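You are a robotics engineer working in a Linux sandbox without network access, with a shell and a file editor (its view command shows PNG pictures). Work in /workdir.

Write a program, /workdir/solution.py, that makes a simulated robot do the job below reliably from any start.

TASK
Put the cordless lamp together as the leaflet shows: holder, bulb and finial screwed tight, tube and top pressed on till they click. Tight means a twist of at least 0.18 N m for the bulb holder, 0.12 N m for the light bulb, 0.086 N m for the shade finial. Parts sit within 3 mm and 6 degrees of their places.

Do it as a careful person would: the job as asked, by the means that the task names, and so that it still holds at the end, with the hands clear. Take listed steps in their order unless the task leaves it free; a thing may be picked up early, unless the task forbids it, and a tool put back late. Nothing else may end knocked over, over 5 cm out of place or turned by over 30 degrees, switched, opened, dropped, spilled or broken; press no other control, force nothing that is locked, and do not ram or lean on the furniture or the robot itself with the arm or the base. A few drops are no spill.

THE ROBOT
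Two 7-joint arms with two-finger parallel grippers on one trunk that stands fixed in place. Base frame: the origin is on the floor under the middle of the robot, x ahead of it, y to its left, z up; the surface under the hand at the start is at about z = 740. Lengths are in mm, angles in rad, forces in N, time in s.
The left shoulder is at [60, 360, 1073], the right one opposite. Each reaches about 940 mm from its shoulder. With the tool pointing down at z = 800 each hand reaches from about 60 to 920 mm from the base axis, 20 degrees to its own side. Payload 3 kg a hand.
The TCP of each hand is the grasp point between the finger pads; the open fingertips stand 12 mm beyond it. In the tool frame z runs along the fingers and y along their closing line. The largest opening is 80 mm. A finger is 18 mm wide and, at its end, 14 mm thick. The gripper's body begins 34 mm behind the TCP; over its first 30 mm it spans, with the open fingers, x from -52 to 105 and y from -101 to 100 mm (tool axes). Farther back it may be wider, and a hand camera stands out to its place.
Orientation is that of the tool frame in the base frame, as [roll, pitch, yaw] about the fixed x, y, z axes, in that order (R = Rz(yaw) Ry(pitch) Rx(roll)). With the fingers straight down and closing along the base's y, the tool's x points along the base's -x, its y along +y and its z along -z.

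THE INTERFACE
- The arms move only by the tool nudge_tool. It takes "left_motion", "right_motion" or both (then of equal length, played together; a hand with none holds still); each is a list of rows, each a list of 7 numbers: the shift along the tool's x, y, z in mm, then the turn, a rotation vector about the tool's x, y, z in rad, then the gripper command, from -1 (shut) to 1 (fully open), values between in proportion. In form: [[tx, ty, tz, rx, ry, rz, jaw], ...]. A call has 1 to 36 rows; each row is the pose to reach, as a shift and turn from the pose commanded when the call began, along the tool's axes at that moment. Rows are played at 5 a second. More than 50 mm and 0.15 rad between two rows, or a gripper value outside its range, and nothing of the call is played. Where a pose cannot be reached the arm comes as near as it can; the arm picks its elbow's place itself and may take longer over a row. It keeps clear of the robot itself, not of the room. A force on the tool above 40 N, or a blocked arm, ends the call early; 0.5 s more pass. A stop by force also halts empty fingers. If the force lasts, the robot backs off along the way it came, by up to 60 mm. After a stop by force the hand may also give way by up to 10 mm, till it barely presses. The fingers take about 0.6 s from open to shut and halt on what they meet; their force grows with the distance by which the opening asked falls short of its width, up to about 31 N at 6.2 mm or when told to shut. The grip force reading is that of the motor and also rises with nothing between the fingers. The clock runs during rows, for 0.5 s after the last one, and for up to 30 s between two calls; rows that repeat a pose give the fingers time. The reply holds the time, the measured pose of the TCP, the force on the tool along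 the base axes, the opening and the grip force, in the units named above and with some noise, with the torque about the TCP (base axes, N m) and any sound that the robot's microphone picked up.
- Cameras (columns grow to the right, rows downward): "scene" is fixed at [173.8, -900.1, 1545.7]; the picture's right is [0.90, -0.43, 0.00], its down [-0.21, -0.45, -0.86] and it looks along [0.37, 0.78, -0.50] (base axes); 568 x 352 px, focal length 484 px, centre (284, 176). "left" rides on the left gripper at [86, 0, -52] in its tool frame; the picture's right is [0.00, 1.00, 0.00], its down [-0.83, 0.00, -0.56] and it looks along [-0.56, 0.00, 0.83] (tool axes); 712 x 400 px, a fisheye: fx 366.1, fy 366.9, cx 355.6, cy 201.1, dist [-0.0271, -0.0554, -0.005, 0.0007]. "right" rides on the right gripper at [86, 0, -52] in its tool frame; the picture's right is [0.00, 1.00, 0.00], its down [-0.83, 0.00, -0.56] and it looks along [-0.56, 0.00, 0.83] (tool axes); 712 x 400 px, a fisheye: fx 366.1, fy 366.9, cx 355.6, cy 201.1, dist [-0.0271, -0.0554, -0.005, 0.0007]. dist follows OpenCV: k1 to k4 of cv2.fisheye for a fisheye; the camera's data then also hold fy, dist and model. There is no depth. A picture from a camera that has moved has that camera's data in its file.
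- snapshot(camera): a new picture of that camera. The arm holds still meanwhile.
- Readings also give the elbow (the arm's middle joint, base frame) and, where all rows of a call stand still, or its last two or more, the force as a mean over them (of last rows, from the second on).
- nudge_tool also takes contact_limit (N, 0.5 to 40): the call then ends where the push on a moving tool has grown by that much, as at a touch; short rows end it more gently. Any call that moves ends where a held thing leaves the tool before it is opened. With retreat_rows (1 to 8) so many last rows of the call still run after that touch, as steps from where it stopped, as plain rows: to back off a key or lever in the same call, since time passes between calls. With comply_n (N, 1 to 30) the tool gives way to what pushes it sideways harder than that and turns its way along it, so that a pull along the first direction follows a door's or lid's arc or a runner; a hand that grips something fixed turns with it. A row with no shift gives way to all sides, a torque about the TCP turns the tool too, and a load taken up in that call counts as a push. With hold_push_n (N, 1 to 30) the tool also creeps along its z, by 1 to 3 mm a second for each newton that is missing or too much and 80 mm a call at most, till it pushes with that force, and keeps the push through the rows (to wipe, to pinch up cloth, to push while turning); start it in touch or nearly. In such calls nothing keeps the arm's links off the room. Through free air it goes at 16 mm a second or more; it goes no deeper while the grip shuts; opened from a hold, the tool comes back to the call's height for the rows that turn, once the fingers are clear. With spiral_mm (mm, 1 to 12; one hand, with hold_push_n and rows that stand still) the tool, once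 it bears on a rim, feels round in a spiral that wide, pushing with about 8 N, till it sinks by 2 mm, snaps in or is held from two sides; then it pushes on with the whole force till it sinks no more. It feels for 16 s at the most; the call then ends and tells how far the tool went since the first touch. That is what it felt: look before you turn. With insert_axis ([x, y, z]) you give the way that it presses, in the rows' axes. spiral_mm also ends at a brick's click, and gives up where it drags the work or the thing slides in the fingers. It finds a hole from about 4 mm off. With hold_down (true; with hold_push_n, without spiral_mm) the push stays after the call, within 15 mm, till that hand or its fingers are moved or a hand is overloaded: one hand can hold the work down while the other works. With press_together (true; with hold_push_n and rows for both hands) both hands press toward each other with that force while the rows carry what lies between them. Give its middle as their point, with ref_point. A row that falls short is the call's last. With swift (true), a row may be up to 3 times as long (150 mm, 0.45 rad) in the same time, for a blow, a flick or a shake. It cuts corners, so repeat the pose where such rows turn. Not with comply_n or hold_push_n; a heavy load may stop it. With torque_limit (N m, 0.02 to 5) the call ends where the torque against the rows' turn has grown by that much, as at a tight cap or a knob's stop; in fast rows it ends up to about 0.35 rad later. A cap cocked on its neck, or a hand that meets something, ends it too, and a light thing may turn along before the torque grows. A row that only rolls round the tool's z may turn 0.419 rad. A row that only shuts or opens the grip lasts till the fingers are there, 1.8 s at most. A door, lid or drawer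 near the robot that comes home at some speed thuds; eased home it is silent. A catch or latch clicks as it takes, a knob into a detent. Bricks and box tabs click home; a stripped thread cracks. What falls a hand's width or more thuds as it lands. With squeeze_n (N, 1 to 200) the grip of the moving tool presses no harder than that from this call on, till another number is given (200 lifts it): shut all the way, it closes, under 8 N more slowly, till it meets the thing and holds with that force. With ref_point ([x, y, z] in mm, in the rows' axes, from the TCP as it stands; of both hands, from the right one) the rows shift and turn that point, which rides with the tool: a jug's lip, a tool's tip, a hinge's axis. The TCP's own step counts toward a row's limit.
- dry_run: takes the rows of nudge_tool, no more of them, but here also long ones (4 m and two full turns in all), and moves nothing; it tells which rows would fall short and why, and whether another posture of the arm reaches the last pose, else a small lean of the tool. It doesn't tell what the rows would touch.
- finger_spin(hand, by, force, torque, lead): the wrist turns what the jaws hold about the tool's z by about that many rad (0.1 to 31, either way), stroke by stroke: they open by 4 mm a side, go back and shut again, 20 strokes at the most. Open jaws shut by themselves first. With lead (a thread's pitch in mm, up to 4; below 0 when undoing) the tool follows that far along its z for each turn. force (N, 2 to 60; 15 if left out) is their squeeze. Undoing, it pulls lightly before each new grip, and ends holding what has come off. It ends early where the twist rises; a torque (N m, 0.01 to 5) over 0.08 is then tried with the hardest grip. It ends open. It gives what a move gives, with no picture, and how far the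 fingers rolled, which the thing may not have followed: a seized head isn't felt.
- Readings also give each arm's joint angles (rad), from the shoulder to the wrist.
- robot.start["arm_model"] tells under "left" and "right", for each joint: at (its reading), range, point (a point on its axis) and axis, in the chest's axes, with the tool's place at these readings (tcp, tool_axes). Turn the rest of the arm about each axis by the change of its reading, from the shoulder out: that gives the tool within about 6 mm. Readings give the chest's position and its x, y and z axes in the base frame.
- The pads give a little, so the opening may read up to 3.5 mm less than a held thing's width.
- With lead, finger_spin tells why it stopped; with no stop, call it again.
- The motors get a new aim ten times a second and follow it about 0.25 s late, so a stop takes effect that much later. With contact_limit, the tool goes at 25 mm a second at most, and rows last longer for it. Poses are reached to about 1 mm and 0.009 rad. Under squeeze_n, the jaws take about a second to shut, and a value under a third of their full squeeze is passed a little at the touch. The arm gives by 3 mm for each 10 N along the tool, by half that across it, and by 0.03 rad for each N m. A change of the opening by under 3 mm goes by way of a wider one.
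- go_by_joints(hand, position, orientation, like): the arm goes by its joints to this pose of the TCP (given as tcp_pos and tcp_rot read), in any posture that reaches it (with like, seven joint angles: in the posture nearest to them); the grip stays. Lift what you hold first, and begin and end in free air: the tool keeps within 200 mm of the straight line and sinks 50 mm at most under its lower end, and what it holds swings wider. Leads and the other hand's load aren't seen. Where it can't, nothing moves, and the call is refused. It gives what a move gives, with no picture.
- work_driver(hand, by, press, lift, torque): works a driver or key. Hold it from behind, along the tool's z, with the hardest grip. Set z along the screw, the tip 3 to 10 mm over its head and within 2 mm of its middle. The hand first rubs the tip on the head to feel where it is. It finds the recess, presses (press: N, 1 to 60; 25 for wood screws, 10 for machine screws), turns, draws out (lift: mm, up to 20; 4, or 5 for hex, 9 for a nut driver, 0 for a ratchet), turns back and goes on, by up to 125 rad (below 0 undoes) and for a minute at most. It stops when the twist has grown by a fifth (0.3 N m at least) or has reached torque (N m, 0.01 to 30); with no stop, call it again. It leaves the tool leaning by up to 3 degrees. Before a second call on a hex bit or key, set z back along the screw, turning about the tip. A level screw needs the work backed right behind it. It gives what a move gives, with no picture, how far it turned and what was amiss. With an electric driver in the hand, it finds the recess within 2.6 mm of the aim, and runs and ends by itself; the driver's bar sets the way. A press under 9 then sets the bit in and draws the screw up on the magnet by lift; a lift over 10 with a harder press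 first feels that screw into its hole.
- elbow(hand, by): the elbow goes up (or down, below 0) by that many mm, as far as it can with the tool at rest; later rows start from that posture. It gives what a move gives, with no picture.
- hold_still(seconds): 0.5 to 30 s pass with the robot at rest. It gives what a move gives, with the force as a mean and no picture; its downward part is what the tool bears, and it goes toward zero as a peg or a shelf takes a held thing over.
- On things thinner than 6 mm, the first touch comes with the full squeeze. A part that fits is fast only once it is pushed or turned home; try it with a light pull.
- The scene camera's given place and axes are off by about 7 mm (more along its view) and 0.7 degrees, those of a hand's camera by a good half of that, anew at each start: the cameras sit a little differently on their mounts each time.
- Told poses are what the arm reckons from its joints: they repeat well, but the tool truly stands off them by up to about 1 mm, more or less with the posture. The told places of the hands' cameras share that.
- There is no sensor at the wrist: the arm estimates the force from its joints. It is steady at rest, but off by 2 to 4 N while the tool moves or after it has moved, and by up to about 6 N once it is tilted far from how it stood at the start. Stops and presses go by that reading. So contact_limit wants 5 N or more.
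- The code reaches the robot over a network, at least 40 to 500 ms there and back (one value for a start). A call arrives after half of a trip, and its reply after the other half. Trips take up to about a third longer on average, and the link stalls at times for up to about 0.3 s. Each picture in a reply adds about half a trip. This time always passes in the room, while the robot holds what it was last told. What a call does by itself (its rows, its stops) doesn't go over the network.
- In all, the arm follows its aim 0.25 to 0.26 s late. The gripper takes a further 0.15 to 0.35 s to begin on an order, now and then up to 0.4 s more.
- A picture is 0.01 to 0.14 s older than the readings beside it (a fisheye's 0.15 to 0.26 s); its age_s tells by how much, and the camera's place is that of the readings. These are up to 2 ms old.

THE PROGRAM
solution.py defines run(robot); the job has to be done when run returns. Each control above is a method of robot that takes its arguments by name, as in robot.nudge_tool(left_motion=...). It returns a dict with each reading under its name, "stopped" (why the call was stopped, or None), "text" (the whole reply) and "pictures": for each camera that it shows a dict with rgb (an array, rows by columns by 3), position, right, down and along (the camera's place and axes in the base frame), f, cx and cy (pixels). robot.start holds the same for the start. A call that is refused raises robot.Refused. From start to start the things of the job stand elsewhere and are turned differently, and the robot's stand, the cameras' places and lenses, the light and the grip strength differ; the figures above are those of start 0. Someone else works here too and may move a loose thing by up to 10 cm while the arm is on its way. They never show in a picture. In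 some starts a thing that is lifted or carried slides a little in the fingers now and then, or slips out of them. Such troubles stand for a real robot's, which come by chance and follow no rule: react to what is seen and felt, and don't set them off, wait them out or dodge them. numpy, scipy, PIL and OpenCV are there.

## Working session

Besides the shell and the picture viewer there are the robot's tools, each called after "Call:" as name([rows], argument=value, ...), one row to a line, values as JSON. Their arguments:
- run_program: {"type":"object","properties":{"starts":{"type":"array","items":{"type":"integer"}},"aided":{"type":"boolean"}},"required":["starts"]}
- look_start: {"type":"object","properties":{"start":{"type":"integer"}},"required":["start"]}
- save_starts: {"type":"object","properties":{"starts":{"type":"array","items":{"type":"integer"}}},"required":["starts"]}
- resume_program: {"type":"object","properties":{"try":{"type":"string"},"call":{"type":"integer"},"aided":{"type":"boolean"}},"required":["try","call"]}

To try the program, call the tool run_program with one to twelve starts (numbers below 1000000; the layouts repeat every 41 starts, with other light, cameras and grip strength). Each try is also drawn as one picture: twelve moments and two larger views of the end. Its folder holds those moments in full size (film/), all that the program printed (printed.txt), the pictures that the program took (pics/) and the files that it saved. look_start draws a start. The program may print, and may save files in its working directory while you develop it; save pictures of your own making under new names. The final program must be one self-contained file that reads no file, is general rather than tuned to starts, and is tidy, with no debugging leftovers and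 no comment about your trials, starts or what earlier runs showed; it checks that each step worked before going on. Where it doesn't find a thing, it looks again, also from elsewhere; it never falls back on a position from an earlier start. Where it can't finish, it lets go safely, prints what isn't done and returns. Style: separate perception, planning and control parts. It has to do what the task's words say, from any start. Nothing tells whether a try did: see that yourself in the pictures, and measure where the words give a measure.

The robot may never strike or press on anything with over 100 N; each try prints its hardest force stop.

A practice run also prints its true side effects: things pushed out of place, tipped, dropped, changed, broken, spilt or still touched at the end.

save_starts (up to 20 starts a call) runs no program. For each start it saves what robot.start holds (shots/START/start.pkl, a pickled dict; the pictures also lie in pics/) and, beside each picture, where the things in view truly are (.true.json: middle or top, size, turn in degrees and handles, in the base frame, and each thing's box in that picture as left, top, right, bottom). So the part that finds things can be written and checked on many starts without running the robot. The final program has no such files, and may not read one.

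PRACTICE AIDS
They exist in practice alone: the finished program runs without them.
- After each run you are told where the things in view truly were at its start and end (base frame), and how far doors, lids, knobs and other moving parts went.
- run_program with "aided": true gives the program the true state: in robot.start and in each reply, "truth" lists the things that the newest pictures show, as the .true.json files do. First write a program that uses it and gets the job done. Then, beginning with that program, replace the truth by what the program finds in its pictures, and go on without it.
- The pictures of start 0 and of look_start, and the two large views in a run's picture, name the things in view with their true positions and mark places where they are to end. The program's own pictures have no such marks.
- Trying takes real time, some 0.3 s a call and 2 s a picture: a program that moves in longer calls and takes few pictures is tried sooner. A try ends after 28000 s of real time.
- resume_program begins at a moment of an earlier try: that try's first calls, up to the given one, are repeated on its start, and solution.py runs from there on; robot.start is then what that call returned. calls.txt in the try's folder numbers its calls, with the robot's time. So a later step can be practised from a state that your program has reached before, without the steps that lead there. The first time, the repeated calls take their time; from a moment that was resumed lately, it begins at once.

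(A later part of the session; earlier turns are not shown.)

```bash
cd /workdir; cat -n src/c_find.py
```

```text
     1	
     2	
     3	# ---- finding parts on the table ------------------------------------------------------
     4	
     5	LIKELY = 0.33       # the least score at which something may be the part that is looked for
     6	SURE = 0.42         # and at which a close look confirms it
     7	CELL = 4.0
     8	CORNER = np.array([200.0, -760.0])
     9	GRID = np.stack(np.meshgrid(CORNER[0] + CELL * np.arange(230), CORNER[1] + CELL * np.arange(410), indexing="ij"), -1)
    10	
    11	
    12	def grid_at(height):
    13	    return np.dstack([GRID, np.full(GRID.shape[:2], TABLE + height)])
    14	
    15	
    16	def colour_map(pictures, colour, height):
    17	    """For each cell of the grid, the share of the pictures that show that colour at that height."""
    18	    votes, views = 0.0, 0.3
    19	    for picture in pictures:
    20	        pixels = picture.pixels(grid_at(height))
    21	        seen = sample(picture.usable, pixels)
    22	        votes, views = votes + seen * picture.likeness(colour, sample(picture.colour, pixels)), views + seen
    23	    return votes / views
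    24	
    25	
    26	def likely_places(pictures, colour, height, radius, chance=lambda xy: 1.0):
    27	    """The places where most pictures show a patch of that colour and size at that height, weighted by chance."""
    28	    shares = colour_map(pictures, colour, height)
    29	    response = ndimage.gaussian_filter(shares, 0.7 * radius / CELL) - ndimage.gaussian_filter(shares, 1.4 * radius / CELL)
    30	    peaks = (response == ndimage.maximum_filter(response, 5)) & (response > 0.03)
    31	    weights = response[peaks] * [chance(xy) for xy in GRID[peaks]]
    32	    return [GRID[peaks][i] for i in np.argsort(-weights)[:6] if weights[i] > 0]
    33	
    34	
    35	def quality(trace):
    36	    return trace.support() * (0.5 + 0.5 * trace.stands_out())
    37	
    38	
    39	def best_views(part, pose, pictures, count=4):
    40	    """The nearest pictures that have most of the part in their frame."""
    41	    points = pose.base + surface_points(part.profile)[::7] @ frame_about(pose.axis)
    42	    framing = [picture for picture in pictures if sample(picture.usable, picture.pixels(points)[None]).mean() > 0.6]
    43	    return sorted(framing, key=lambda picture: np.linalg.norm(picture.eye - pose.base))[:count]
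    44	
    45	
    46	def shifted(pose):
    47	    return lambda step: Pose(pose.base + [step[0], step[1], 0.0], pose.axis)
    48	
    49	
    50	@dataclass
    51	class Find:
    52	    """A part at a pose, and how well the pictures bear that out."""
    53	    part: Part
    54	    pose: Pose
    55	    score: float = 0.0
    56	    views: int = 0
    57	
    58	    @property
    59	    def xy(self):
    60	        return self.pose.at(self.part.middle)[:2]
    61	
    62	
    63	def fitted(pictures, part, pose_of, spans, measure=quality):
    64	    """The best fit over the nearest views; the worst of three or more is let off, as things hide each other."""
    65	    first = pose_of(np.zeros(len(spans)))
    66	    result = fit(best_views(part, first, pictures), part, pose_of, spans)
    67	    if result is None:
    68	        return Find(part, first)
    69	    scores = sorted(map(measure, result[1]))
    70	    score = float(np.mean(scores[len(scores) > 2:])) * (0.85 if len(scores) == 1 else 1.0)
    71	    return Find(part, pose_of(result[0]), score, len(scores))
    72	
    73	
    74	def roughly_placed(part, pictures):
    75	    """Where a part stands, as far as cameras that are not yet calibrated agree on it."""
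    76	    finds = []
    77	    for xy in likely_places(pictures, *part.mark):
    78	        views = [fitted([picture], part, shifted(standing(xy)), [14, 14]) for picture in best_views(part, standing(xy), pictures)]
    79	        views = sorted(views, key=lambda find: -find.score)[:3]
    80	        if len(views) > 1:
    81	            middle = np.median([find.xy for find in views], axis=0)
    82	            agreeing = [find.score * ramp(np.linalg.norm(find.xy - middle), 16.0, 8.0) for find in views]
    83	            finds.append(Find(part, standing(middle), float(np.mean(agreeing))))
    84	    return max(finds, key=lambda find: find.score, default=None)
    85	
    86	
    87	def find_standing(parts, pictures):
    88	    """Shares out the things that stand on the table among the parts, so that the whole fits best."""
    89	    finds = [fitted(pictures, part, shifted(standing(xy)), [11, 11])
    90	             for part in parts for xy in likely_places(pictures, *part.mark)]
    91	    finds = sorted((find for find in finds if find.score > LIKELY), key=lambda find: -find.score)
    92	    places, best = [], {}
    93	    for find in finds:
    94	        near = [i for i, other in enumerate(places) if overlap(find, other.part, other.xy)] or [len(places)]
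    95	        if near[0] == len(places):
    96	            places.append(find)
    97	        best.setdefault((near[0], parts.index(find.part)), find)
    98	    scores = np.zeros((len(places), len(parts)))
    99	    for pair, find in best.items():
   100	        scores[pair] = find.score
   101	    return [best[pair] for pair in zip(*optimize.linear_sum_assignment(scores, maximize=True)) if pair in best]
   102	
   103	
   104	def overlap(find, part, xy):
   105	    return np.linalg.norm(find.xy - xy) < 0.6 * (find.part.radius + part.radius)
   106	
   107	
   108	def find_anyhow(part, pictures, chance):
   109	    """Looks for one part, standing or fallen; chance(xy) tells how likely a place is, from 0 to 1."""
   110	    def trial(xy, heading, lean, spans):
   111	        def pose_of(step):
   112	            step = np.r_[step, 0.0, 0.0]
   113	            return resting(part, xy + step[:2], heading + step[2], lean + step[3])
   114	
   115	        return fitted(pictures, part, pose_of, spans, lambda trace: quality(trace) + 0.3 * trace.shows_hole())
   116	
   117	    finds = [trial(xy, 0.0, 0.0, [11, 11]) for xy in likely_places(pictures, *part.mark, chance)[:4]]
   118	    for lean in np.radians(part.leans):
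   119	        size, height = max(part.radius, part.height / 3), part.rest_height(lean)
   120	        places = likely_places(pictures, part.colour, height, size, chance)[:2]
   121	        if part.colour == "white":
   122	            places += likely_places(pictures, "bright", height, size, chance)[:2]
   123	        if lean > 3:
   124	            finds += [trial(xy, 0.0, lean, [11, 11]) for xy in places]
   125	            continue
   126	        guesses = list(itertools.product(places, np.arange(12) * np.pi / 6))
   127	        for spans in ([9, 9, 0.3], [9, 9, 0.3], [2, 2, 0.1, 0.15]):
   128	            best = sorted((trial(*guess, lean, spans) for guess in guesses), key=lambda find: -find.score)[:3]
   129	            guesses = [(find.xy, find.pose.heading + about) for find in best for about in (0, np.pi)]
   130	        finds += best
   131	    finds = [replace(find, score=find.score * chance(find.xy) ** 0.2) for find in finds if find.views > 1]
   132	    finds = [find for find in finds if find.score > LIKELY]
   133	    return max(finds, key=lambda find: find.score + 0.02 * (find.pose.lean == 0), default=None)
   134	
   135	
   136	# ---- the lamp, and a part in the hand ------------------------------------------------
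   137	
   138	def find_lamp(count, pictures, near=None):
   139	    """Where the lamp with so many parts stands; searched near a place, or else everywhere."""
   140	    lamp, best, place = lamp_with(count), 0.3, None
   141	    for xy in likely_places(pictures, *lamp.mark)[:3] if near is None else [near]:
   142	        result = fit(best_views(lamp, standing(xy), pictures), lamp, shifted(standing(xy)), [10, 10])
   143	        support = np.mean([trace.support() for trace in result[1]]) if result else 0.0
   144	        if support > best:
   145	            best, place = support, xy + result[0]
   146	    return place
   147	
   148	
   149	def lamp_is_at(count, picture, xy):
   150	    """Whether a picture in which a held part hides some of the lamp still shows it at that place."""
   151	    return fitted([picture], lamp_with(count), shifted(standing(xy)), [5, 5], Trace.support).score > 0.2
   152	
   153	
   154	def height_on_lamp(part, lamp_xy, pictures):
   155	    """The height of a part's underside on the lamp, or None if it is not seen there."""
   156	    def lifted(height):
   157	        return lambda step: standing(lamp_xy + step[:2], height + step[2])
   158	
   159	    finds = [fitted(pictures, part, lifted(height), [1.5, 1.5, 7], Trace.support) for height in (part.seat, part.seat + 9)]
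   160	    best = max(finds, key=lambda find: find.score)
   161	    return best.pose.base[2] - TABLE if best.score > 0.26 else None
   162	
   163	
   164	def depth_in_hand(picture, part, base, axis):
   165	    """How much farther along the fingers a held part seems to be than at base (in the tool's axes).
   166	
   167	    As the part is midway between the fingers, its bearing is kept for the calibration of the camera.
   168	    """
   169	    def slid(step):
   170	        return Pose(picture.tcp + picture.tool_axes @ (base + [0.0, *step]), picture.tool_axes @ axis)
   171	
   172	    result = fit([picture], part, slid, [2.5, 8])
   173	    if result is None:
   174	        return 0.0
   175	    trace = result[1][0]
   176	    if trace.support() > 0.45:
   177	        height = np.mean((trace.points - trace.pose.base) @ trace.pose.axis)
   178	        picture.lens.centred.append(trace.picture.in_camera(trace.pose.at(height)))
   179	    return result[0][1]
   180	
   181	
   182	# ---- everything else in the room -----------------------------------------------------
   183	
   184	def clutter_posts(pictures, known):
   185	    """Upright posts (x, y, radius, top) round whatever is neither table nor a known part with its pose."""
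   186	    levels = np.array([0, 12, 25, 45, 70, 100, 150])
   187	    clear, blocked = np.zeros((len(levels), *GRID.shape[:2]), bool), np.zeros(GRID.shape[:2], bool)
   188	    for picture in pictures:
   189	        telling = picture.usable.copy()
   190	        for part, pose in known:
   191	            for solid in part.solids:
   192	                points = pose.base + surface_points(solid + [6, 0]) @ frame_about(pose.axis)
   193	                cv2.fillPoly(telling, [cv2.convexHull(picture.pixels(points).astype(np.int32))], 0)
   194	        table = cv2.medianBlur((picture.likeness("table") > 0.4).astype(np.uint8), 5) * telling
   195	        blocked |= sample(telling - table, picture.pixels(grid_at(0))) > 0
   196	        clear |= [sample(table, picture.pixels(grid_at(level))) > 0 for level in levels]
   197	    taken = ndimage.binary_opening(blocked & ~clear[0], iterations=2)
   198	    taken[:np.argmax(clear[0].mean(axis=1) > 0.4) + 20] = False        # the floor before the table's edge
   199	    taken &= GRID[..., 0] > 410                                        # the robot's own shadow
   200	    tops = np.where(clear.any(axis=0), levels[clear.argmax(axis=0)], 200) * taken
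   201	    tops = ndimage.maximum_filter(ndimage.median_filter(tops, 5), 3)
   202	    tops[ndimage.grey_opening(tops, 25) == 200] = 600                  # walls
   203	    paper = taken & (ndimage.gaussian_filter(colour_map(pictures, "paper", 0), 6) > 0.2)
   204	    paper |= ndimage.binary_closing(paper, np.ones((35, 5)))
   205	    taken |= paper
   206	    tops = np.where(paper, 10 + 1.5 * CELL * np.cumsum(paper, axis=0), tops)      # a leaflet leans back
   207	    border = taken & ~ndimage.binary_erosion(taken, iterations=2, border_value=1)
   208	    sparse = [(np.indices(taken.shape) % step == 0).all(axis=0) for step in (2, 4)]
   209	    chosen = (border & sparse[0]) | (taken & sparse[1] & (tops < 600))
   210	    return np.column_stack([GRID[chosen], np.full(chosen.sum(), CELL), TABLE + tops[chosen]])
   211	
   212	
   213	# ---- calibration ---------------------------------------------------------------------
   214	
   215	def note_sightings(part, pose, pictures, landmark, span):
   216	    """Keeps the bearings of a standing part for the calibration of the cameras."""
   217	    for picture in best_views(part, pose, pictures, len(pictures)):
   218	        result = fit([picture], part, shifted(pose), [span, span])
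   219	        if result and result[1][0].share > 0.7 and quality(result[1][0]) > 0.42:
   220	            trace = result[1][0]
   221	            height = trace.points[:, 2].mean() - TABLE
   222	            bearing = unit(picture.in_camera(np.r_[trace.pose.base[:2], TABLE + height]))
   223	            picture.lens.sightings.append((landmark, trace.pose.base[:2], height, picture.told, bearing))
   224	
   225	
   226	def calibrate(lenses):
   227	    """Finds the cameras' errors on their mounts from things that were seen from several places."""
   228	    starts = {landmark: xy for lens in lenses for landmark, xy, *_ in lens.sightings}
   229	    number = {landmark: i for i, landmark in enumerate(starts)}
   230	    spread = np.array([3.5, 3.5, 3.5, 0.005, 0.005, 0.005])
   231	    tables = []
   232	    for lens in lenses:
   233	        rows = [(number[landmark], height, *told, bearing) for landmark, _, height, told, bearing in lens.sightings]
   234	        tables.append([np.array(column) for column in zip(*rows)])
   235	
   236	    def misfit(values):
   237	        mounts, places = values[:6 * len(lenses)].reshape(-1, 6), values[6 * len(lenses):].reshape(-1, 2)
   238	        errors = [mounts.ravel()]
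   239	        for lens, mount, table in zip(lenses, mounts * spread, tables):
   240	            centred = np.reshape(lens.centred, (-1, 3)) @ turned(mount[3:]) + mount[:3]
   241	            errors.append((centred - lens.tcp) @ lens.tool_axes[:, 1] / 0.25)
   242	            if table:
   243	                index, height, position, axes, bearing = table
   244	                seen = np.einsum("nij,nj->ni", axes, np.column_stack([places[index], TABLE + height]) - position)
   245	                seen = (seen - mount[:3]) @ turned(mount[3:]).T
   246	                distance = np.linalg.norm(seen, axis=1, keepdims=True)
   247	                errors.append(((seen - distance * bearing) / np.hypot(0.5, 0.0015 * distance)).ravel())
   248	        return np.concatenate(errors)
   249	
   250	    first = np.concatenate([lens.mount / spread for lens in lenses] + list(starts.values()))
   251	    values = optimize.least_squares(misfit, first, loss="soft_l1", f_scale=1.5).x
   252	    for lens, mount in zip(lenses, values[:6 * len(lenses)].reshape(-1, 6)):
   253	        lens.mount = mount * spread
   254	    return dict(zip(starts, values[6 * len(lenses):].reshape(-1, 2)))
   255	
   256	
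   257	def calibrate_on_table(pictures, lenses):
   258	    """A first calibration, on the parts that are not easily taken for each other."""
   259	    for part in (FOOT, VASE, RING, BEAD, HOLDER, BULB, TUBE, FINIAL):
   260	        find = roughly_placed(part, pictures)
   261	        if find and find.score > LIKELY:
   262	            note_sightings(part, find.pose, pictures, part, 12)
   263	    calibrate(lenses)
   264	    for lens in lenses:
   265	        lens.sightings.clear()
```

```bash
cd /workdir; cat -n src/d_plan.py
```

```text
     1	
     2	
     3	# ======================================================================================
     4	# Planning
     5	# ======================================================================================
     6	
     7	DOWN = np.diag([-1.0, 1.0, -1.0])
     8	FINGERTIP = 12.0                    # how far the fingers stand beyond the TCP
     9	PALM = 34.0                         # how far the gripper's body begins behind it
    10	LONGEST_STRETCH = 714.0             # from shoulder to wrist
    11	UPPER_ARM, LOWER_ARM = 326.6, 392.8
    12	LAST_JOINT = (-3.65, 2.08)
    13	FOREARM = np.array([(length, share * aside) for length, aside in ((0, 72), (45, 68), (90, 56), (135, 36))
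    14	                    for share in (-1, -0.5, 0, 0.5, 1)] + [(length, 0) for length in (180, 225, 270, 320)])
    15	HOMES = {"left": np.array([400.0, 330.0, TABLE + 320]), "right": np.array([360.0, -480.0, TABLE + 320])}
    16	
    17	
    18	def swing(yaw, tilt):
    19	    """A tilt about the fingers' closing line, then a yaw about the vertical."""
    20	    (cy, ct), (sy, st) = np.cos([yaw, tilt]), np.sin([yaw, tilt])
    21	    return np.array([[cy * ct, -sy, cy * st], [sy * ct, cy, sy * st], [-st, 0.0, ct]])
    22	
    23	
    24	@dataclass
    25	class Stance:
    26	    """A pose of a hand whose closing line is level. The yaw is not wrapped: it tells how the wrist is wound."""
    27	    point: np.ndarray
    28	    yaw: float = 0.0
    29	    tilt: float = 0.0
    30	
    31	    @property
    32	    def axes(self):
    33	        return swing(self.yaw, self.tilt) @ DOWN
    34	
    35	    def raised(self, by):
    36	        return Stance(self.point + by * UP, self.yaw, self.tilt)
    37	
    38	    def at_height(self, z):
    39	        return self.raised(z - self.point[2])
    40	
    41	    def is_like(self, other):
    42	        return np.linalg.norm(self.point - other.point) < 15 and abs(self.yaw - other.yaw) < 0.4 and abs(self.tilt - other.tilt) < 0.2
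    43	
    44	    def toward(self, other, share):
    45	        return Stance(*(a + share * (b - a) for a, b in zip(vars(self).values(), vars(other).values())))
    46	
    47	
    48	def divided(stances, stride, turn):
    49	    """The way on from the first stance through the others, in steps that shift and turn no farther than this."""
    50	    steps = []
    51	    for start, end in itertools.pairwise(stances):
    52	        count = max(np.linalg.norm(end.point - start.point) / stride,
    53	                    np.hypot(end.yaw - start.yaw, end.tilt - start.tilt) / turn)
    54	        steps += [start.toward(end, share) for share in np.linspace(0, 1, int(count) + 2)[1:]]
    55	    return steps
    56	
    57	
    58	@functools.cache
    59	def hand_balls(opening):
    60	    """Balls (x, y, z, radius) in the tool's axes that fill the hand, the two fingertips first."""
    61	    balls = [(0, side * (opening / 2 + y), z, r) for y, z, r in ((7, 3, 9), (9, -12, 11), (17, -26, 12)) for side in (-1, 1)]
    62	    balls += [(x, y, -PALM - 5, 5) for x in (-47, -20, 7, 32) for y in np.linspace(-96, 96, 9)]
    63	    balls += [(x, y, -PALM - 5, 5) for x in (55, 78, 100) for y in (-25, 0, 25)]
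    64	    balls += [(-5, y, -75, 38) for y in (-63, -21, 21, 63)] + [(80, 0, -68, 30), (58, 0, -120, 34)]
    65	    balls += [(0, 0, z, 54) for z in range(-115, -240, -30)]
    66	    return np.array(balls, float)
    67	
    68	
    69	class Limb:
    70	    """The geometry of one arm."""
    71	
    72	    def __init__(self, side, shoulder):
    73	        self.side, self.shoulder = side, shoulder
    74	        self.winding = 1.0 if side == "left" else -1.0
    75	        self.home = Stance(HOMES[side])
    76	        x, y, _ = HOMES["right" if side == "left" else "left"]
    77	        self.other_hand = np.array([x - 40, y, 150.0, np.inf])      # a post round it where it is parked
    78	
    79	    def bearing(self, point):
    80	        return float(np.arctan2(point[1] - self.shoulder[1], point[0] - self.shoulder[0]))
    81	
    82	    def wrist(self, stance):
    83	        along = stance.axes[:, 2]
    84	        flange = stance.point - 207 * along
    85	        back = self.shoulder - flange
    86	        return flange + 88 * unit(back - (back @ along) * along)
    87	
    88	    def reaches(self, xy):
    89	        """Whether the hand can get to a place on the table in some stance."""
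    90	        return xy[0] > 260 and np.linalg.norm(xy - self.shoulder[:2]) < 900
    91	
    92	    def stretch(self, stance):
    93	        return float(np.linalg.norm(self.wrist(stance) - self.shoulder))
    94	
    95	    def forearm(self, stance):
    96	        """The way from the wrist to the raised elbow, and the way at right angles to it under the arm."""
    97	        back = self.shoulder - self.wrist(stance)
    98	        span = np.linalg.norm(back)
    99	        rise = np.arccos(min(1.0, (span ** 2 + LOWER_ARM ** 2 - UPPER_ARM ** 2) / (2 * span * LOWER_ARM)))
   100	        back, over = back / span, unit(UP - back[2] * back / span ** 2)
   101	        return np.cos(rise) * back + np.sin(rise) * over, np.sin(rise) * back - np.cos(rise) * over
   102	
   103	    def bend(self, stance):
   104	        """How far the wrist is bent down; it cannot be bent far the other way."""
   105	        to_elbow, under = self.forearm(stance)
   106	        return float(np.arctan2(stance.axes[:, 2] @ under, -stance.axes[:, 2] @ to_elbow)) - 0.21
   107	
   108	    def folded(self, stance):
   109	        """Whether the upper arm leans back; on a straight way to such a stance the elbow swings out sideways."""
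   110	        return np.linalg.norm((stance.point - self.shoulder)[:2]) < 520
   111	
   112	    def posture(self, stance):
   113	        """Roughly the joint angles for a stance with the elbow on top."""
   114	        bearing = self.bearing(stance.point)
   115	        return [-self.winding * bearing, 0.0, 0.0, 2.1, 0.0, 1.0, self.winding * float(stance.yaw - bearing)]
   116	
   117	    def drawn_in(self, stance):
   118	        """The stance, brought nearer to the shoulder as far as it is out of reach."""
   119	        inward = unit((self.shoulder - stance.point) * [1, 1, 0])
   120	        while self.stretch(stance) > LONGEST_STRETCH:
   121	            stance = Stance(stance.point + 2 * inward, stance.yaw, stance.tilt)
   122	        return stance
   123	
   124	    def yaws(self, point, first=None, step=np.pi / 12):
   125	        """The yaws that the wrist allows at a point, in steps from the first."""
   126	        bearing = self.bearing(point)
   127	        yaws = (bearing if first is None else first) + step * np.arange(-20, 21)
   128	        wound = self.winding * (yaws - bearing)
   129	        return yaws[(wound > LAST_JOINT[0] + 0.4) & (wound < LAST_JOINT[1] - 0.4)]
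   130	
   131	    def balls(self, stance, opening):
   132	        """Balls in the base frame that fill the hand, the wrist and the forearm."""
   133	        hand = hand_balls(opening)
   134	        wrist, forearm = self.wrist(stance), self.forearm(stance)[0]
   135	        across = unit(np.cross(forearm, stance.axes[:, 2]))
   136	        centres = np.vstack([stance.point + hand[:, :3] @ stance.axes.T, wrist + FOREARM @ [forearm, across]])
   137	        return np.column_stack([centres, np.r_[hand[:, 3], np.full(len(FOREARM), 56.0)]])
   138	
   139	    def cost(self, stance, opening, posts):
   140	        """How awkward a stance is and how near it comes to things; infinite where it cannot be taken."""
   141	        stretch = self.stretch(stance)
   142	        if stretch > LONGEST_STRETCH:
   143	            return np.inf
   144	        bend, balls, posts = self.bend(stance), self.balls(stance, opening), np.vstack([posts, self.other_hand])
   145	        if bend < -0.35 or np.min(balls[2:, 2] - balls[2:, 3]) < TABLE + 2:
   146	            return np.inf
   147	        aside = np.hypot(balls[:, :1] - posts[:, 0], balls[:, 1:2] - posts[:, 1]) - posts[:, 2]
   148	        above = balls[:, 2:3] - posts[:, 3]
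   149	        gaps = np.hypot(np.maximum(aside, 0), np.maximum(above, 0)) + np.minimum(np.maximum(aside, above), 0)
   150	        gaps = gaps.min(axis=1, initial=np.inf) - balls[:, 3]
   151	        if gaps.min() < 0:
   152	            return np.inf
   153	        crowding = np.sum((np.maximum(14 - gaps, 0) / 7) ** 2) + 0.5 * ramp(gaps.min(), 35, 10)
   154	        posture = 0.2 * (stance.yaw - self.bearing(stance.point)) ** 2 + 4 * stance.tilt ** 2 + 1.5 * abs(stance.tilt)
   155	        return crowding + posture + 1.5 * ramp(stretch, 670, LONGEST_STRETCH) ** 2 + 4 * ramp(bend, 0.35, -0.35) ** 2
   156	
   157	
   158	@dataclass
   159	class Hold:
   160	    """A part in a hand: its underside in the tool's axes, and the hand's tilt at which it is upright."""
   161	    part: Part
   162	    base: np.ndarray
   163	    slant: float
   164	    opening: float              # of the fingers before and after
   165	    kept_tilt: float = None     # a lying part that is gripped askew can only be carried as it lay
   166	
   167	    @property
   168	    def axis(self):
   169	        return DOWN @ swing(0.0, -self.slant) @ UP
   170	
   171	    def stance(self, xy, height, yaw, tilt=None):
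   172	        """The hand's stance with the part's middle over xy and its lowest point at a height over the table."""
   173	        stance = Stance(np.zeros(3), yaw, self.slant if tilt is None else tilt)
   174	        middle = [*xy, TABLE + height + self.part.rest_height(stance.tilt - self.slant)]
   175	        stance.point = middle - stance.axes @ (self.base + self.part.middle * self.axis)
   176	        return stance
   177	
   178	    def shortfall(self, tilt):
   179	        """How far over the table the part still is when the hand is as low as it can go."""
   180	        balls, stance = hand_balls(self.opening)[2:], self.stance((0, 0), 0.0, 0.0, tilt)
   181	        depth = max(np.max(balls[:, 3] - balls[:, :3] @ stance.axes[2]) + 2.1, fingertip_depth(tilt))
   182	        return max(0.0, TABLE + depth - stance.point[2])
   183	
   184	    def on_table(self, xy, yaw, tilt):
   185	        return self.stance(xy, self.shortfall(tilt), yaw, tilt)
   186	
   187	    def releases(self):
   188	        """The tilts at which the part can be let go on the table, the most upright first.
   189	
   190	        A disc can only be turned over if it is let go a little above the table.
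   191	        """
   192	        tilts = np.linspace(self.slant, 0.0, int(abs(self.slant) / 0.06) + 1)
   193	        tilts = tilts[abs(tilts) < 1.55] if self.kept_tilt is None else [self.kept_tilt]
   194	        leeway = 30.0 if self.part.flat and abs(self.slant) > 2 else 0.0
   195	        return [float(tilt) for tilt in tilts if self.shortfall(tilt) <= leeway]
   196	
   197	    def toppling(self, tilt):
   198	        """The cost of letting go at a tilt at which the part is not upright; if it cannot stand, it had best lie."""
   199	        part, lean = self.part, abs(tilt - self.slant)
   200	        topples = np.arctan2(part.profile[0, 0], part.middle)
   201	        lying = [45 + 15 * abs(lean - rest) for rest in np.radians(part.leans) if rest < 3 and not part.flat]
   202	        return min([60 * ramp(lean, 0.7 * topples - 0.07, topples) ** 2 + 20 * lean, *lying])
   203	
   204	
   205	def fingertip_depth(tilt):
   206	    return FINGERTIP * np.cos(tilt) + 9 * abs(np.sin(tilt))
   207	
   208	
   209	def grasp_of(part, pose, yaw, tilt):
   210	    """The stance in which a hand takes a part, with palm and fingertips clear, and the hold that comes of it."""
   211	    grip, width, kept_tilt = part.grip, part.width, None
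   212	    turn = wrapped(2 * (yaw - pose.heading)) / 2
   213	    if pose.lies and abs(turn) > 0.2:
   214	        grip, kept_tilt = part.middle, tilt
   215	        width = max(width, min(width / np.cos(turn) + 18 * abs(np.tan(turn)), np.hypot(width, part.height)))
   216	        pose = resting(part, pose.at(grip)[:2], pose.heading + turn, pose.lean)
   217	    slant = tilt if pose.lean == 0 else wrapped(tilt - np.copysign(pose.lean, np.cos(yaw - pose.heading)))
   218	    stance = Stance(pose.at(grip), yaw, tilt)
   219	    stance.point -= max(part.extent(grip, slant) - PALM + 2.5, 4.0 * pose.lies) * stance.axes[:, 2]
   220	    lowest = TABLE + (grip - FINGERTIP if pose.lean == 0 else 2.0)
   221	    stance.point[2] = max(stance.point[2], lowest + fingertip_depth(tilt))
   222	    opening = min(80.0, round(width) + 24.0) if width < 74 else 0.0
   223	    return stance, Hold(part, stance.axes.T @ (pose.base - stance.point), slant, opening, kept_tilt)
   224	
   225	
   226	def upright_hold(part):
   227	    return grasp_of(part, standing((0, 0)), 0.0, 0.0)[1]
   228	
   229	
   230	def posts_of(part, pose):
   231	    if pose.lean == 0:
   232	        return [(*pose.base[:2], radius, pose.base[2] + top) for radius, top in part.terraces]
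   233	    middle = pose.at(part.middle)
   234	    return [(*middle[:2], max(part.radius, 0.6 * part.height), middle[2] + part.extent(part.middle, pose.lean))]
   235	
   236	
   237	@dataclass
   238	class Scene:
   239	    """What is believed to be on the table."""
   240	    lamp: np.ndarray = None
   241	    count: int = 0                                  # of the parts that are on the lamp
   242	    loose: dict = field(default_factory=dict)       # the poses of the others
   243	    clutter: np.ndarray = field(default_factory=lambda: np.zeros((0, 4)))
   244	    unseen: set = field(default_factory=set)        # the parts that were not known when the clutter was mapped
   245	    misses: list = field(default_factory=list)      # the stances in which a grasp has failed
   246	
   247	    def things(self, without=()):
   248	        """The known things with their poses; FOOT stands for the lamp."""
   249	        lamp = [] if FOOT in without else [(lamp_with(self.count), standing(self.lamp))]
   250	        return lamp + [(part, pose) for part, pose in self.loose.items() if part not in without]
   251	
   252	    def posts(self, near, without=(), within=300.0):
   253	        posts = np.vstack([self.clutter, *(posts_of(*thing) for thing in self.things(without))])
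   254	        return posts[np.linalg.norm(posts[:, :2] - near[:2], axis=1) - posts[:, 2] < within]
   255	
   256	    def chance(self, part, xy):
   257	        """How likely it is that a part is there: not in another or in something tall, and hardly on clutter."""
   258	        under = self.clutter[np.linalg.norm(self.clutter[:, :2] - xy, axis=1) < 14]
   259	        others = [(other, pose.at(other.middle)[:2]) for other, pose in self.things(without=(part,))]
   260	        if (np.any(under[:, 3] > TABLE + max(part.height, 2 * part.radius) + 30)
   261	                or any(overlap(Find(part, standing(xy)), *other) for other in others)):
   262	            return 0.0
   263	        return 0.25 if len(under) and part not in self.unseen else 1.0
   264	
   265	    def place(self, part, pose):
   266	        """Notes where a part is; what was taken for clutter there is that part."""
   267	        self.loose[part] = pose
   268	        apart = np.linalg.norm(self.clutter[:, :2] - pose.at(part.middle)[:2], axis=1)
   269	        self.clutter = self.clutter[apart > max(part.radius, 0.6 * part.height) + 20] if part in self.unseen else self.clutter
   270	        self.unseen.discard(part)
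   271	
   272	    def note_which_end(self, part, axis):
   273	        """On its side the holder looks much the same either way round: its top is where it was when let go."""
   274	        pose = self.loose.get(part)
   275	        if part is HOLDER and pose and pose.lies and pose.axis @ axis < 0:
   276	            self.loose[part] = Pose(pose.at(part.height), -pose.axis)
   277	
   278	    def skyline(self):
   279	        if self.lamp is None:
   280	            return TABLE + FOOT.height
   281	        return max(post[3] for thing in self.things() for post in posts_of(*thing))
   282	
   283	    def later(self, count):
   284	        """The scene as it will be when so many parts are on the lamp."""
   285	        return replace(self, count=count, loose={part: self.loose[part] for part in ORDER[count:] if part in self.loose})
   286	
   287	    def without(self, part):
   288	        return replace(self, loose={other: pose for other, pose in self.loose.items() if other is not part})
   289	
   290	    def pose_of(self, part):
   291	        return standing(self.lamp) if part is FOOT else self.loose[part]
   292	
   293	
   294	@dataclass
   295	class Plan:
   296	    """Take a part, and bring it over the lamp or to a free spot on the table."""
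   297	    cost: float
   298	    limb: Limb
   299	    grasp: Stance
   300	    hold: Hold
   301	    spot: np.ndarray        # None for the lamp
   302	    yaw: float
   303	    tilt: float
   304	
   305	
   306	class Planner:
   307	    UPRIGHT_TILTS = np.radians([0, -8, 8, -16, 16, -23, 23, -30, 30, -37, 37, -44, 44])
   308	    ANY_TILTS = np.radians(np.arange(-44, 61, 4))
   309	    SPOTS = np.array(list(itertools.product(np.arange(420.0, 761, 20), np.arange(-360.0, 361, 20))))
   310	    DETOUR = 3.0        # the cost of setting a part down on the way
   311	
   312	    def __init__(self, limbs):
   313	        self.limbs = limbs
   314	
   315	    def grasps(self, scene, part):
   316	        """For each arm, tilt and way round, the best grasp: (cost, limb, stance, hold)."""
   317	        pose = scene.pose_of(part)
   318	        posts = scene.posts(pose.base, without=(part,))
   319	        found = {}
   320	        for limb in self.limbs:
   321	            yaws = limb.yaws(pose.base, pose.heading if pose.lies else None)
   322	            for yaw, tilt in itertools.product(yaws, self.UPRIGHT_TILTS if pose.lean == 0 else self.ANY_TILTS):
   323	                stance, hold = grasp_of(part, pose, yaw, tilt)
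   324	                cost = limb.cost(stance, hold.opening, posts) if hold.opening else np.inf
   325	                cost += self.DETOUR * (sum(map(stance.is_like, scene.misses)) + 2 * (hold.kept_tilt is not None))
   326	                key = limb, tilt, round(hold.slant, 2), hold.kept_tilt
   327	                if cost < found.get(key, [np.inf])[0]:
   328	                    found[key] = cost, limb, stance, hold
   329	        return sorted(found.values(), key=lambda grasp: grasp[0] + (self.righting(grasp[3]) if pose.lean else 0.0))
   330	
   331	    @staticmethod
   332	    def righting(hold):
   333	        """The least that it will cost to set a fallen part down from this hold."""
   334	        return min((hold.toppling(tilt) + 3 * tilt ** 2 for tilt in hold.releases()), default=np.inf)
   335	
   336	    def mounting(self, scene, limb, hold):
   337	        """The best yaw in which an arm puts a held part on the lamp: (cost, yaw)."""
   338	        part, options = hold.part, [(np.inf, 0.0)]
   339	        if abs(hold.slant) <= (0.01 if part.fixing != "loose" else 0.45):
   340	            posts = scene.posts(scene.lamp, without=(part, FOOT))
   341	            for yaw in limb.yaws(scene.lamp):
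   342	                above = hold.stance(scene.lamp, lamp_with(scene.count).height + 5, yaw)
   343	                if limb.stretch(above) < LONGEST_STRETCH:
   344	                    options.append((limb.cost(hold.stance(scene.lamp, part.lands, yaw), hold.opening, posts), yaw))
   345	        return min(options)
   346	
   347	    def mounting_plans(self, scene, part):
   348	        if scene.pose_of(part).lean > 0:
   349	            return []
   350	        plans = []
   351	        for cost, limb, stance, hold in self.grasps(scene, part):
   352	            more, yaw = self.mounting(scene, limb, hold)
   353	            plans.append(Plan(cost + more, limb, stance, hold, None, yaw, hold.slant))
   354	        return sorted((plan for plan in plans if plan.cost < np.inf), key=lambda plan: plan.cost)
   355	
   356	    def free_spot(self, scene, part, limb, failed=()):
   357	        """A new and roomy place in easy reach of this arm, and of one that reaches the lamp well."""
   358	        lamp_limb = min(self.limbs, key=lambda other: np.linalg.norm(scene.lamp - other.shoulder[:2]))
   359	        if np.linalg.norm(scene.lamp - limb.shoulder[:2]) < 745:
   360	            lamp_limb = limb
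   361	        pose = scene.pose_of(part)
   362	        posts = np.vstack([scene.posts(scene.lamp, without=(part,), within=np.inf), limb.other_hand, lamp_limb.other_hand])
   363	        room = (np.linalg.norm(self.SPOTS[:, None] - posts[:, :2], axis=2) - posts[:, 2]).min(axis=1)
   364	        far = np.max([np.linalg.norm(self.SPOTS - arm.shoulder[:2], axis=1) for arm in (limb, lamp_limb)], axis=0)
   365	        from_lamp, from_part = (np.linalg.norm(self.SPOTS - xy, axis=1) for xy in (scene.lamp, pose.base[:2]))
   366	        cost = (8 * ramp(room - part.radius, 110, 0) ** 2 + 10 * ramp(far, 680, 800) ** 2 + 10 * ramp(from_lamp, 260, 100) ** 2
   367	                + ramp(self.SPOTS[:, 0], 500, 400) ** 2 + from_part / 600)
   368	        cost[room < part.radius + 15] = np.inf
   369	        for spot in failed:
   370	            cost[np.linalg.norm(self.SPOTS - spot, axis=1) < 80] = np.inf
   371	        best = np.inf, self.SPOTS[np.argmin(cost)]
   372	        for index in np.argsort(cost)[:40]:
   373	            if cost[index] < best[0]:
   374	                spot = self.SPOTS[index]
   375	                near, hold = scene.posts(spot, without=(part,)), upright_hold(part)
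   376	                retaking = min(lamp_limb.cost(hold.stance(spot, 0.0, yaw), hold.opening, near)
   377	                               for yaw in lamp_limb.yaws(spot, step=np.pi / 6))
   378	                best = min(best, (cost[index] + retaking, spot), key=lambda option: option[0])
   379	        return best[1]
   380	
   381	    def setting_down(self, scene, limb, hold, spot):
   382	        """The ways to set a held part down, as nearly upright as can be: (cost, yaw, tilt), the best first."""
   383	        posts, options = scene.posts(spot, without=(hold.part,)), []
   384	        for tilt in hold.releases():
   385	            if hold.toppling(tilt) < min(options, default=[np.inf])[0]:
   386	                for yaw in limb.yaws(spot, step=np.pi / 6):
   387	                    cost = limb.cost(hold.on_table(spot, yaw, tilt), hold.opening, posts)
   388	                    options.append((cost + hold.toppling(tilt), yaw, tilt))
   389	        return sorted(option for option in options if option[0] < np.inf)
   390	
   391	    def shifting_plans(self, scene, part, spot=None):
   392	        """Plans that set a part down upright on a free spot."""
   393	        spots = {limb: self.free_spot(scene, part, limb) if spot is None else spot for limb in self.limbs}
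   394	        plans = [Plan(cost + more + self.DETOUR, limb, stance, hold, spots[limb], yaw, tilt)
   395	                 for cost, limb, stance, hold in self.grasps(scene, part)[:10]
   396	                 for more, yaw, tilt in self.setting_down(scene, limb, hold, spots[limb])[:4]]
   397	        return sorted(plans, key=lambda plan: plan.cost)
   398	
   399	    def crowding(self, scene, part):
   400	        """The cost of the best grasp of a part."""
   401	        return min((grasp[0] for grasp in self.grasps(scene, part)), default=np.inf)
   402	
   403	    def effort(self, scene, part):
   404	        """The cost of getting hold of a part, and the neighbour that is best shifted for that, if any."""
   405	        best = self.crowding(scene, part), None
   406	        if best[0] > 2 * self.DETOUR:
   407	            for other, pose in scene.loose.items():
   408	                if other is not part and np.linalg.norm(pose.base - scene.loose[part].base) < 260 + other.radius:
   409	                    cost = self.crowding(scene.without(other), part) + self.DETOUR
   410	                    if cost < best[0]:
   411	                        best = min(best, (cost + self.crowding(scene, other), other), key=lambda option: option[0])
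   412	        return best
   413	
   414	    def in_the_way(self, scene, part):
   415	        """A part that is better shifted first: it crowds this one, or the growing lamp would crowd it."""
   416	        for other, pose in scene.loose.items():
   417	            if other is not part and np.linalg.norm(pose.base[:2] - scene.lamp) < 300:
   418	                in_its_turn = self.effort(scene.later(ORDER.index(other)), other)[0]
   419	                if in_its_turn > 2 * self.DETOUR:
   420	                    now, neighbour = self.effort(scene, other)
   421	                    if now + self.DETOUR < in_its_turn and now + 0.5 < self.effort(scene.later(scene.count + 1), other)[0]:
   422	                        return neighbour or other
   423	        return self.effort(scene, part)[1]
   424	
   425	    def plans(self, scene, part):
   426	        """The ways to bring a part onto the lamp or a step nearer to it, the best first."""
   427	        later = min(self.DETOUR, *(self.mounting(scene, limb, upright_hold(part))[0] for limb in self.limbs))
   428	        shifts = [replace(plan, cost=plan.cost + later) for plan in self.shifting_plans(scene, part)]
   429	        return sorted(self.mounting_plans(scene, part) + shifts, key=lambda plan: plan.cost)
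   430	
   431	    def foot_place(self, scene):
   432	        """Where the foot must go so that an arm can screw on its highest part, or None if it may stay."""
   433	        def stretch(xy):
   434	            return min(limb.stretch(Stance(np.array([*xy, TABLE + FINIAL.brink + FINIAL.grip + 5]))) for limb in self.limbs)
   435	
   436	        if stretch(scene.lamp) < LONGEST_STRETCH - 12:
   437	            return None
   438	        posts = scene.posts(scene.lamp, without=(FOOT,))
   439	
   440	        def cost(xy):
   441	            room = np.min(np.linalg.norm(posts[:, :2] - xy, axis=1) - posts[:, 2], initial=200.0) - FOOT.radius
   442	            return ramp(stretch(xy), LONGEST_STRETCH - 30, LONGEST_STRETCH) ** 2 + 0.7 * ramp(room, 40, 0) ** 2
   443	
   444	        return min((scene.lamp + step * way[:2] for way in CIRCLE for step in (25, 40)), key=cost)
   445	
   446	    def views_round(self, scene, limb, xy, count):
   447	        """Stances from which an arm's camera sees a place closely, from sides as far apart as is safe."""
   448	        posts, bearing = scene.posts(xy, within=500.0), limb.bearing(xy)
   449	
   450	        def view(turn, back):
   451	            yaw = bearing + turn
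   452	            x, y = xy - 64 * np.array([np.cos(yaw), np.sin(yaw)]) + back * unit(limb.home.point[:2] - xy)
   453	            return limb.drawn_in(Stance(np.array([max(x, 350.0), y, scene.skyline() + 45]), yaw))
   454	
   455	        def nearest_to(wish):
   456	            def cost(option):
   457	                return limb.cost(view(*option), 80.0, posts) + 3 * abs(option[0] - wish) + option[1] / 10
   458	
   459	            return view(*min(itertools.product((wish, wish / 2, 0.0), (200, 100, 50, 0)), key=cost))
   460	
   461	        return [nearest_to(wish) for wish in np.linspace(-0.9, 0.9, count)]
   462	
   463	    def way(self, scene, limb, start, goal, hold=None):
   464	        """Stances that lead from start to goal: straight up, across over everything, and straight down."""
   465	        def hangs(stance):
   466	            balls = limb.balls(stance, 80.0)
   467	            lowest = np.min(balls[:, 2] - balls[:, 3])
   468	            if hold:
   469	                middle = stance.point + stance.axes @ (hold.base + hold.part.middle * hold.axis)
   470	                lowest = min(lowest, middle[2] - hold.part.rest_height(stance.tilt - hold.slant))
   471	            return stance.point[2] - lowest
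   472	
   473	        height = scene.skyline() + 25 + max(hangs(start.toward(goal, share)) for share in (0.0, 0.5, 1.0))
   474	        return [limb.drawn_in(end.at_height(max(height, end.point[2]))) for end in (start, goal)] + [goal]
```

```bash
cd /workdir; sed -n 1,310p src/e_control.py | cat -n
```

```text
     1	
     2	
     3	# ======================================================================================
     4	# Control
     5	# ======================================================================================
     6	
     7	SLIDE = 22.0        # how much lower a part may hang after it has slid in the fingers
     8	
     9	
    10	class Setback(Exception):
    11	    """A step has not worked, and can be tried again."""
    12	
    13	
    14	class Slipped(Setback):
    15	    """The part has left the fingers."""
    16	
    17	
    18	class Stuck(Exception):
    19	    """The job cannot be finished."""
    20	
    21	
    22	class Arm(Limb):
    23	    """Moves one hand, and takes pictures with its camera."""
    24	    GIVE = 0.6          # mm by which the arm yields to each newton that it presses with
    25	
    26	    def __init__(self, robot, side):
    27	        start = robot.start
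    28	        shoulder = np.array(start["chest position"]) + start["arm_model"][side]["point"][0] @ np.array(start["chest axes"])
    29	        super().__init__(side, shoulder)
    30	        self.robot, self.jaw, self.hold, self.clicks = robot, 1.0, None, 0
    31	        self.read(start)
    32	        self.aim = self.point, self.axes
    33	        self.lens = Lens(start["pictures"][side], self.point, self.axes)
    34	
    35	    def read(self, reply):
    36	        self.point = np.array(reply[f"{self.side}_tcp_pos"], float)
    37	        self.axes = Rotation.from_euler("xyz", reply[f"{self.side}_tcp_rot"]).as_matrix()
    38	        self.force = np.array(reply[f"{self.side}_force"], float)
    39	        self.width = reply[f"{self.side}_gripper_width"]
    40	        self.joints = reply[f"{self.side}_joint angles"]
    41	        self.stopped = reply["stopped"]
    42	        self.clicks += any(sound in str(reply.get("heard")) for sound in ("snap", "click"))
    43	
    44	    def check_hold(self):
    45	        if self.hold and self.width < self.hold.part.width / 2:
    46	            part, self.hold = self.hold.part, None
    47	            raise Slipped(f"the {part.name} has slipped out")
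    48	
    49	    @property
    50	    def stance(self):
    51	        """Where the hand was last told to be."""
    52	        point, axes = self.aim
    53	        wound = self.bearing(point) + self.winding * self.joints[6]
    54	        yaw = wound + wrapped(np.arctan2(-axes[0, 1], axes[1, 1]) - wound)
    55	        return Stance(point, yaw, float(np.arctan2(axes[2, 0], -axes[2, 2])))
    56	
    57	    def rows_to(self, stances):
    58	        point, axes = self.aim
    59	        return [[*map(float, (stance.point - point) @ axes), *map(float, Rotation.from_matrix(axes.T @ stance.axes).as_rotvec()), self.jaw]
    60	                for stance in stances]
    61	
    62	    def steps(self, stances, stride, turn):
    63	        """The way through the stances, kept within reach and cut into steps of about that size."""
    64	        *rough, end = divided([self.stance, *stances], stride, turn)
    65	        return divided([self.stance, *map(self.drawn_in, rough), end], 1.08 * stride, 1.08 * turn)
    66	
    67	    def can_follow(self, stances):
    68	        """Asks the robot, without moving, whether the arm gets through these stances."""
    69	        reply = self.robot.dry_run(**{f"{self.side}_motion": self.rows_to(self.steps(stances, 1000.0, 0.6))})
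    70	        return "every row is in reach" in reply["text"]
    71	
    72	    def play(self, steps, **options):
    73	        try:
    74	            self.read(self.robot.nudge_tool(**{f"{self.side}_motion": self.rows_to(steps)}, **options))
    75	        except self.robot.Refused as refusal:
    76	            raise Setback(refusal) from refusal
    77	        goal = steps[-1]
    78	        astray = np.linalg.norm(self.point - goal.point)
    79	        share = 1.0 if self.stopped or astray > 4 or "hold_push_n" in options else 0.4
    80	        self.aim = (goal.point + share * (self.point - goal.point),
    81	                    goal.axes @ turned(share * Rotation.from_matrix(goal.axes.T @ self.axes).as_rotvec()))
    82	        self.check_hold()
    83	        return astray
    84	
    85	    def go(self, *stances, stride=45.0):
    86	        """Through free air."""
    87	        while stances:
    88	            steps = self.steps(stances, stride, 0.135)
    89	            steps, stances = steps[:21], steps[21:]
    90	            astray = self.play(steps if stances else steps + steps[-1:])
    91	            if self.stopped or astray > 12:
    92	                raise Setback(f"the {self.side} arm did not get through")
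    93	
    94	    def settle(self, stance):
    95	        """Takes a stance that is near, as exactly as the arm can."""
    96	        for _ in range(3):
    97	            self.go(stance)
    98	            if np.linalg.norm((self.point - stance.point)[:2]) < 0.45:
    99	                return
   100	
   101	    def feel_to(self, stance, stride, limit=6.0):
   102	        """Down or up to a stance, or until the hand meets resistance; tells whether it got there."""
   103	        way = np.sign(stance.point[2] - self.point[2])
   104	        for _ in range(5):
   105	            before = self.point[2]
   106	            self.play(self.steps([stance], stride, 0.1)[:36], contact_limit=limit)
   107	            if way * (stance.point[2] - self.point[2]) < 1.2:
   108	                return True
   109	            if way * (self.point[2] - before) < 1 or (self.stopped and -way * self.force[2] > 0.7 * limit):
   110	                break
   111	        return False
   112	
   113	    def is_caught(self):
   114	        """Tries with a light pull whether what is between the fingers holds on to something."""
   115	        here = self.stance
   116	        if not self.feel_to(here.raised(6), 0.5, limit=5.0):
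   117	            return True
   118	        self.feel_to(here, 1.0)
   119	        return False
   120	
   121	    def swing_to(self, stance):
   122	        """To a stance by the joints, so that the elbow ends on top; stays where it is if there is no such way."""
   123	        with contextlib.suppress(self.robot.Refused):
   124	            self.read(self.robot.go_by_joints(hand=self.side, position=stance.point.tolist(), like=self.posture(stance),
   125	                                              orientation=Rotation.from_matrix(stance.axes).as_euler("xyz").tolist()))
   126	            self.aim = self.point, self.axes
   127	            self.check_hold()
   128	
   129	    def push(self, newtons, **options):
   130	        """Presses straight down with that force, and eases off again."""
   131	        self.play([self.stance] * 6, hold_push_n=newtons, **options)
   132	        if self.force[2] > 6:
   133	            self.play([self.stance.raised(self.GIVE * self.force[2])])
   134	
   135	    def fingers(self, opening):
   136	        """Opens the fingers that wide, or shuts them for 0."""
   137	        self.jaw, self.hold = opening / 40 - 1.0, None
   138	        self.play([self.stance])
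   139	
   140	    def spin(self, by, torque, lead):
   141	        """Turns what lies between the fingers; gives how far, and whether the twist was reached."""
   142	        self.hold = None
   143	        reply = self.robot.finger_spin(hand=self.side, by=by, force=20, torque=torque, lead=lead)
   144	        self.read(reply)
   145	        self.aim, self.jaw = (self.point, self.axes), self.width / 40 - 1.0
   146	        return abs(float(reply["fingers rolled"])), "rose to the torque" in (self.stopped or "")
   147	
   148	    def look(self):
   149	        return Picture(self.robot.snapshot(camera=self.side)["pictures"][self.side], self.lens, self.width)
   150	
   151	    @property
   152	    def underside(self):
   153	        """The height over the table of the held part's underside."""
   154	        return (self.point + self.axes @ self.hold.base)[2] - TABLE
   155	
   156	
   157	# x, y, yaw and tilt of the hands, the angles in degrees; the second round is for what the first has missed
   158	SURVEYS = (
   159	    {"left": [(400, 300, 0, 5), (640, 130, 65, 0), (640, 330, -65, 0), (640, 280, 5, -10), (520, 150, 0, 0)],
   160	     "right": [(400, -300, 0, 5), (640, -330, 65, 0), (640, -30, -65, 0), (640, -230, 0, -12), (520, -30, 0, 0)]},
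   161	    {"left": [(380, 120, 0, 12), (520, 330, -40, 0), (740, 200, 75, 0), (740, 300, -80, 0), (540, 60, 50, 0)],
   162	     "right": [(380, -120, 0, 12), (520, -380, 35, 0), (740, -300, 80, 0), (720, -120, -75, 0), (520, -100, -50, 0)]},
   163	)
   164	
   165	
   166	class Job:
   167	    """Puts the lamp together, part by part, and checks each."""
   168	
   169	    def __init__(self, robot):
   170	        self.arms = [Arm(robot, side) for side in SIDES]
   171	        self.planner = Planner(self.arms)
   172	        self.scene = Scene()
   173	        self.lamp_views = {}        # for each arm, the number of parts on the lamp and its last pictures of it
   174	        self.landmarks = {}         # for each thing that has not been touched since, its name in the calibration
   175	        self.fast = set()           # the parts that were felt to be tight or heard to click
   176	        self.done = []              # the parts that were also seen in their places
   177	
   178	    def assemble(self):
   179	        self.with_retries(self.take_stock)
   180	        self.with_retries(self.bring_foot_in_reach)
   181	        for part in ORDER:
   182	            self.with_retries(self.install, part)
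   183	            self.done.append(part)
   184	
   185	    def with_retries(self, step, *arguments):
   186	        trouble = None
   187	        for _ in range(14):
   188	            try:
   189	                if step(*arguments):
   190	                    return
   191	            except Setback as setback:
   192	                trouble = setback
   193	        raise Stuck(trouble or "no way to go on was found")
   194	
   195	    # ---- moving about ----
   196	
   197	    def make_way_for(self, arm):
   198	        for other in self.arms:
   199	            if other is not arm:
   200	                self.park(other)
   201	
   202	    def travel(self, arm, goal):
   203	        self.make_way_for(arm)
   204	        self.cross(arm, goal)
   205	
   206	    def park(self, arm):
   207	        if np.linalg.norm(arm.point - arm.home.point) > 10:
   208	            self.cross(arm, arm.home)
   209	
   210	    def cross(self, arm, goal):
   211	        """Over everything to a stance, with the elbow kept from wandering sideways."""
   212	        up, over, goal = self.planner.way(self.scene, arm, arm.stance, goal, arm.hold)
   213	        far = np.linalg.norm(over.point - up.point) > 120
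   214	        if (far and arm.folded(over)) or abs(arm.joints[2]) > 0.3:
   215	            up, over = (arm.drawn_in(stance.raised(30)) for stance in (up, over))
   216	            arm.go(up)
   217	            arm.swing_to(over if arm.folded(over) else up)
   218	            arm.go(over, goal)
   219	        else:
   220	            arm.go(up, over, goal)
   221	
   222	    def withdraw(self, arm):
   223	        """Straight up, clear of everything, with the fingers wide open."""
   224	        here = arm.stance
   225	        arm.go(here.raised(15), self.planner.way(self.scene, arm, here, here.raised(15))[1], stride=25.0)
   226	        arm.fingers(80)
   227	
   228	    # ---- looking ----
   229	
   230	    def survey(self, stations):
   231	        pictures = []
   232	        for arm in self.arms:
   233	            for x, y, yaw, tilt in stations[arm.side]:
   234	                self.travel(arm, Stance(np.array([x, y, arm.home.point[2]]), *np.radians([yaw, tilt])))
   235	                pictures.append(arm.look())
   236	        return pictures
   237	
   238	    def look_round(self, arm, xy, count):
   239	        pictures = []
   240	        for stance in self.planner.views_round(self.scene, arm, xy, count):
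   241	            self.travel(arm, stance)
   242	            pictures.append(arm.look())
   243	        return pictures
   244	
   245	    def learn_from(self, part, pose, pictures):
   246	        note_sightings(part, pose, pictures, self.landmarks.setdefault(part, object()), 6)
   247	
   248	    def recalibrate(self):
   249	        calibrate([arm.lens for arm in self.arms])
   250	
   251	    def take_stock(self):
   252	        """Finds the foot, the parts and the clutter, and calibrates the cameras on them."""
   253	        pictures, found = [], {}
   254	        for stations in SURVEYS:
   255	            pictures += self.survey(stations)
   256	            calibrate_on_table(pictures, [arm.lens for arm in self.arms])
   257	            found = {find.part: find.pose for find in find_standing((FOOT, *ORDER), pictures)}
   258	            if len(found) > len(ORDER):
   259	                break
   260	        if FOOT not in found:
   261	            raise Stuck("the lamp foot was not found")
   262	        for part, pose in found.items():
   263	            self.learn_from(part, pose, pictures)
   264	        self.recalibrate()
   265	        self.scene.clutter = clutter_posts(pictures, found.items())
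   266	        self.scene.lamp, self.scene.loose = found.pop(FOOT).base[:2], found
   267	        self.scene.unseen = set(ORDER) - set(found)
   268	        return True
   269	
   270	    def nearest_arm(self, xy):
   271	        return min(self.arms, key=lambda arm: np.linalg.norm(arm.shoulder[:2] - xy))
   272	
   273	    def chance(self, part, xy):
   274	        return self.scene.chance(part, xy) if self.nearest_arm(xy).reaches(xy) else 0.0
   275	
   276	    def find_round(self, part, place):
   277	        return find_anyhow(part, self.look_round(self.nearest_arm(place), place, 3),
   278	                           lambda xy: self.chance(part, xy) if np.linalg.norm(xy - place) < 190 else 0.0)
   279	
   280	    def places_to_search(self, part):
   281	        """One place after the other at which a survey shows something like the part."""
   282	        tried = []
   283	
   284	        def chance(xy):
   285	            return 0.0 if any(np.linalg.norm(xy - place) < 60 for place in tried) else self.chance(part, xy)
   286	
   287	        for stations in SURVEYS:
   288	            pictures = self.survey(stations)
   289	            for _ in range(3):
   290	                guess = find_anyhow(part, pictures, chance)
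   291	                if not guess:
   292	                    break
   293	                tried.append(guess.xy)
   294	                yield guess.xy
   295	
   296	    def search(self, part, *near):
   297	        """Looks for a part that is not where it was: round the given places first, then everywhere."""
   298	        self.scene.loose.pop(part, None)
   299	        self.landmarks.pop(part, None)
   300	        for place in itertools.chain(near, self.places_to_search(part)):
   301	            find = self.find_round(part, place)
   302	            if find and (find.pose.lean > 0 or find.score < SURE) and np.linalg.norm(find.xy - place) > 50:
   303	                find = self.find_round(part, find.xy)
   304	            if find and find.score > SURE:
   305	                self.scene.place(part, find.pose)
   306	                return
   307	
   308	    def inspect_lamp(self, arm):
   309	        """Looks at the lamp from several sides and measures its place; gives the pictures."""
   310	        scene = self.scene
```

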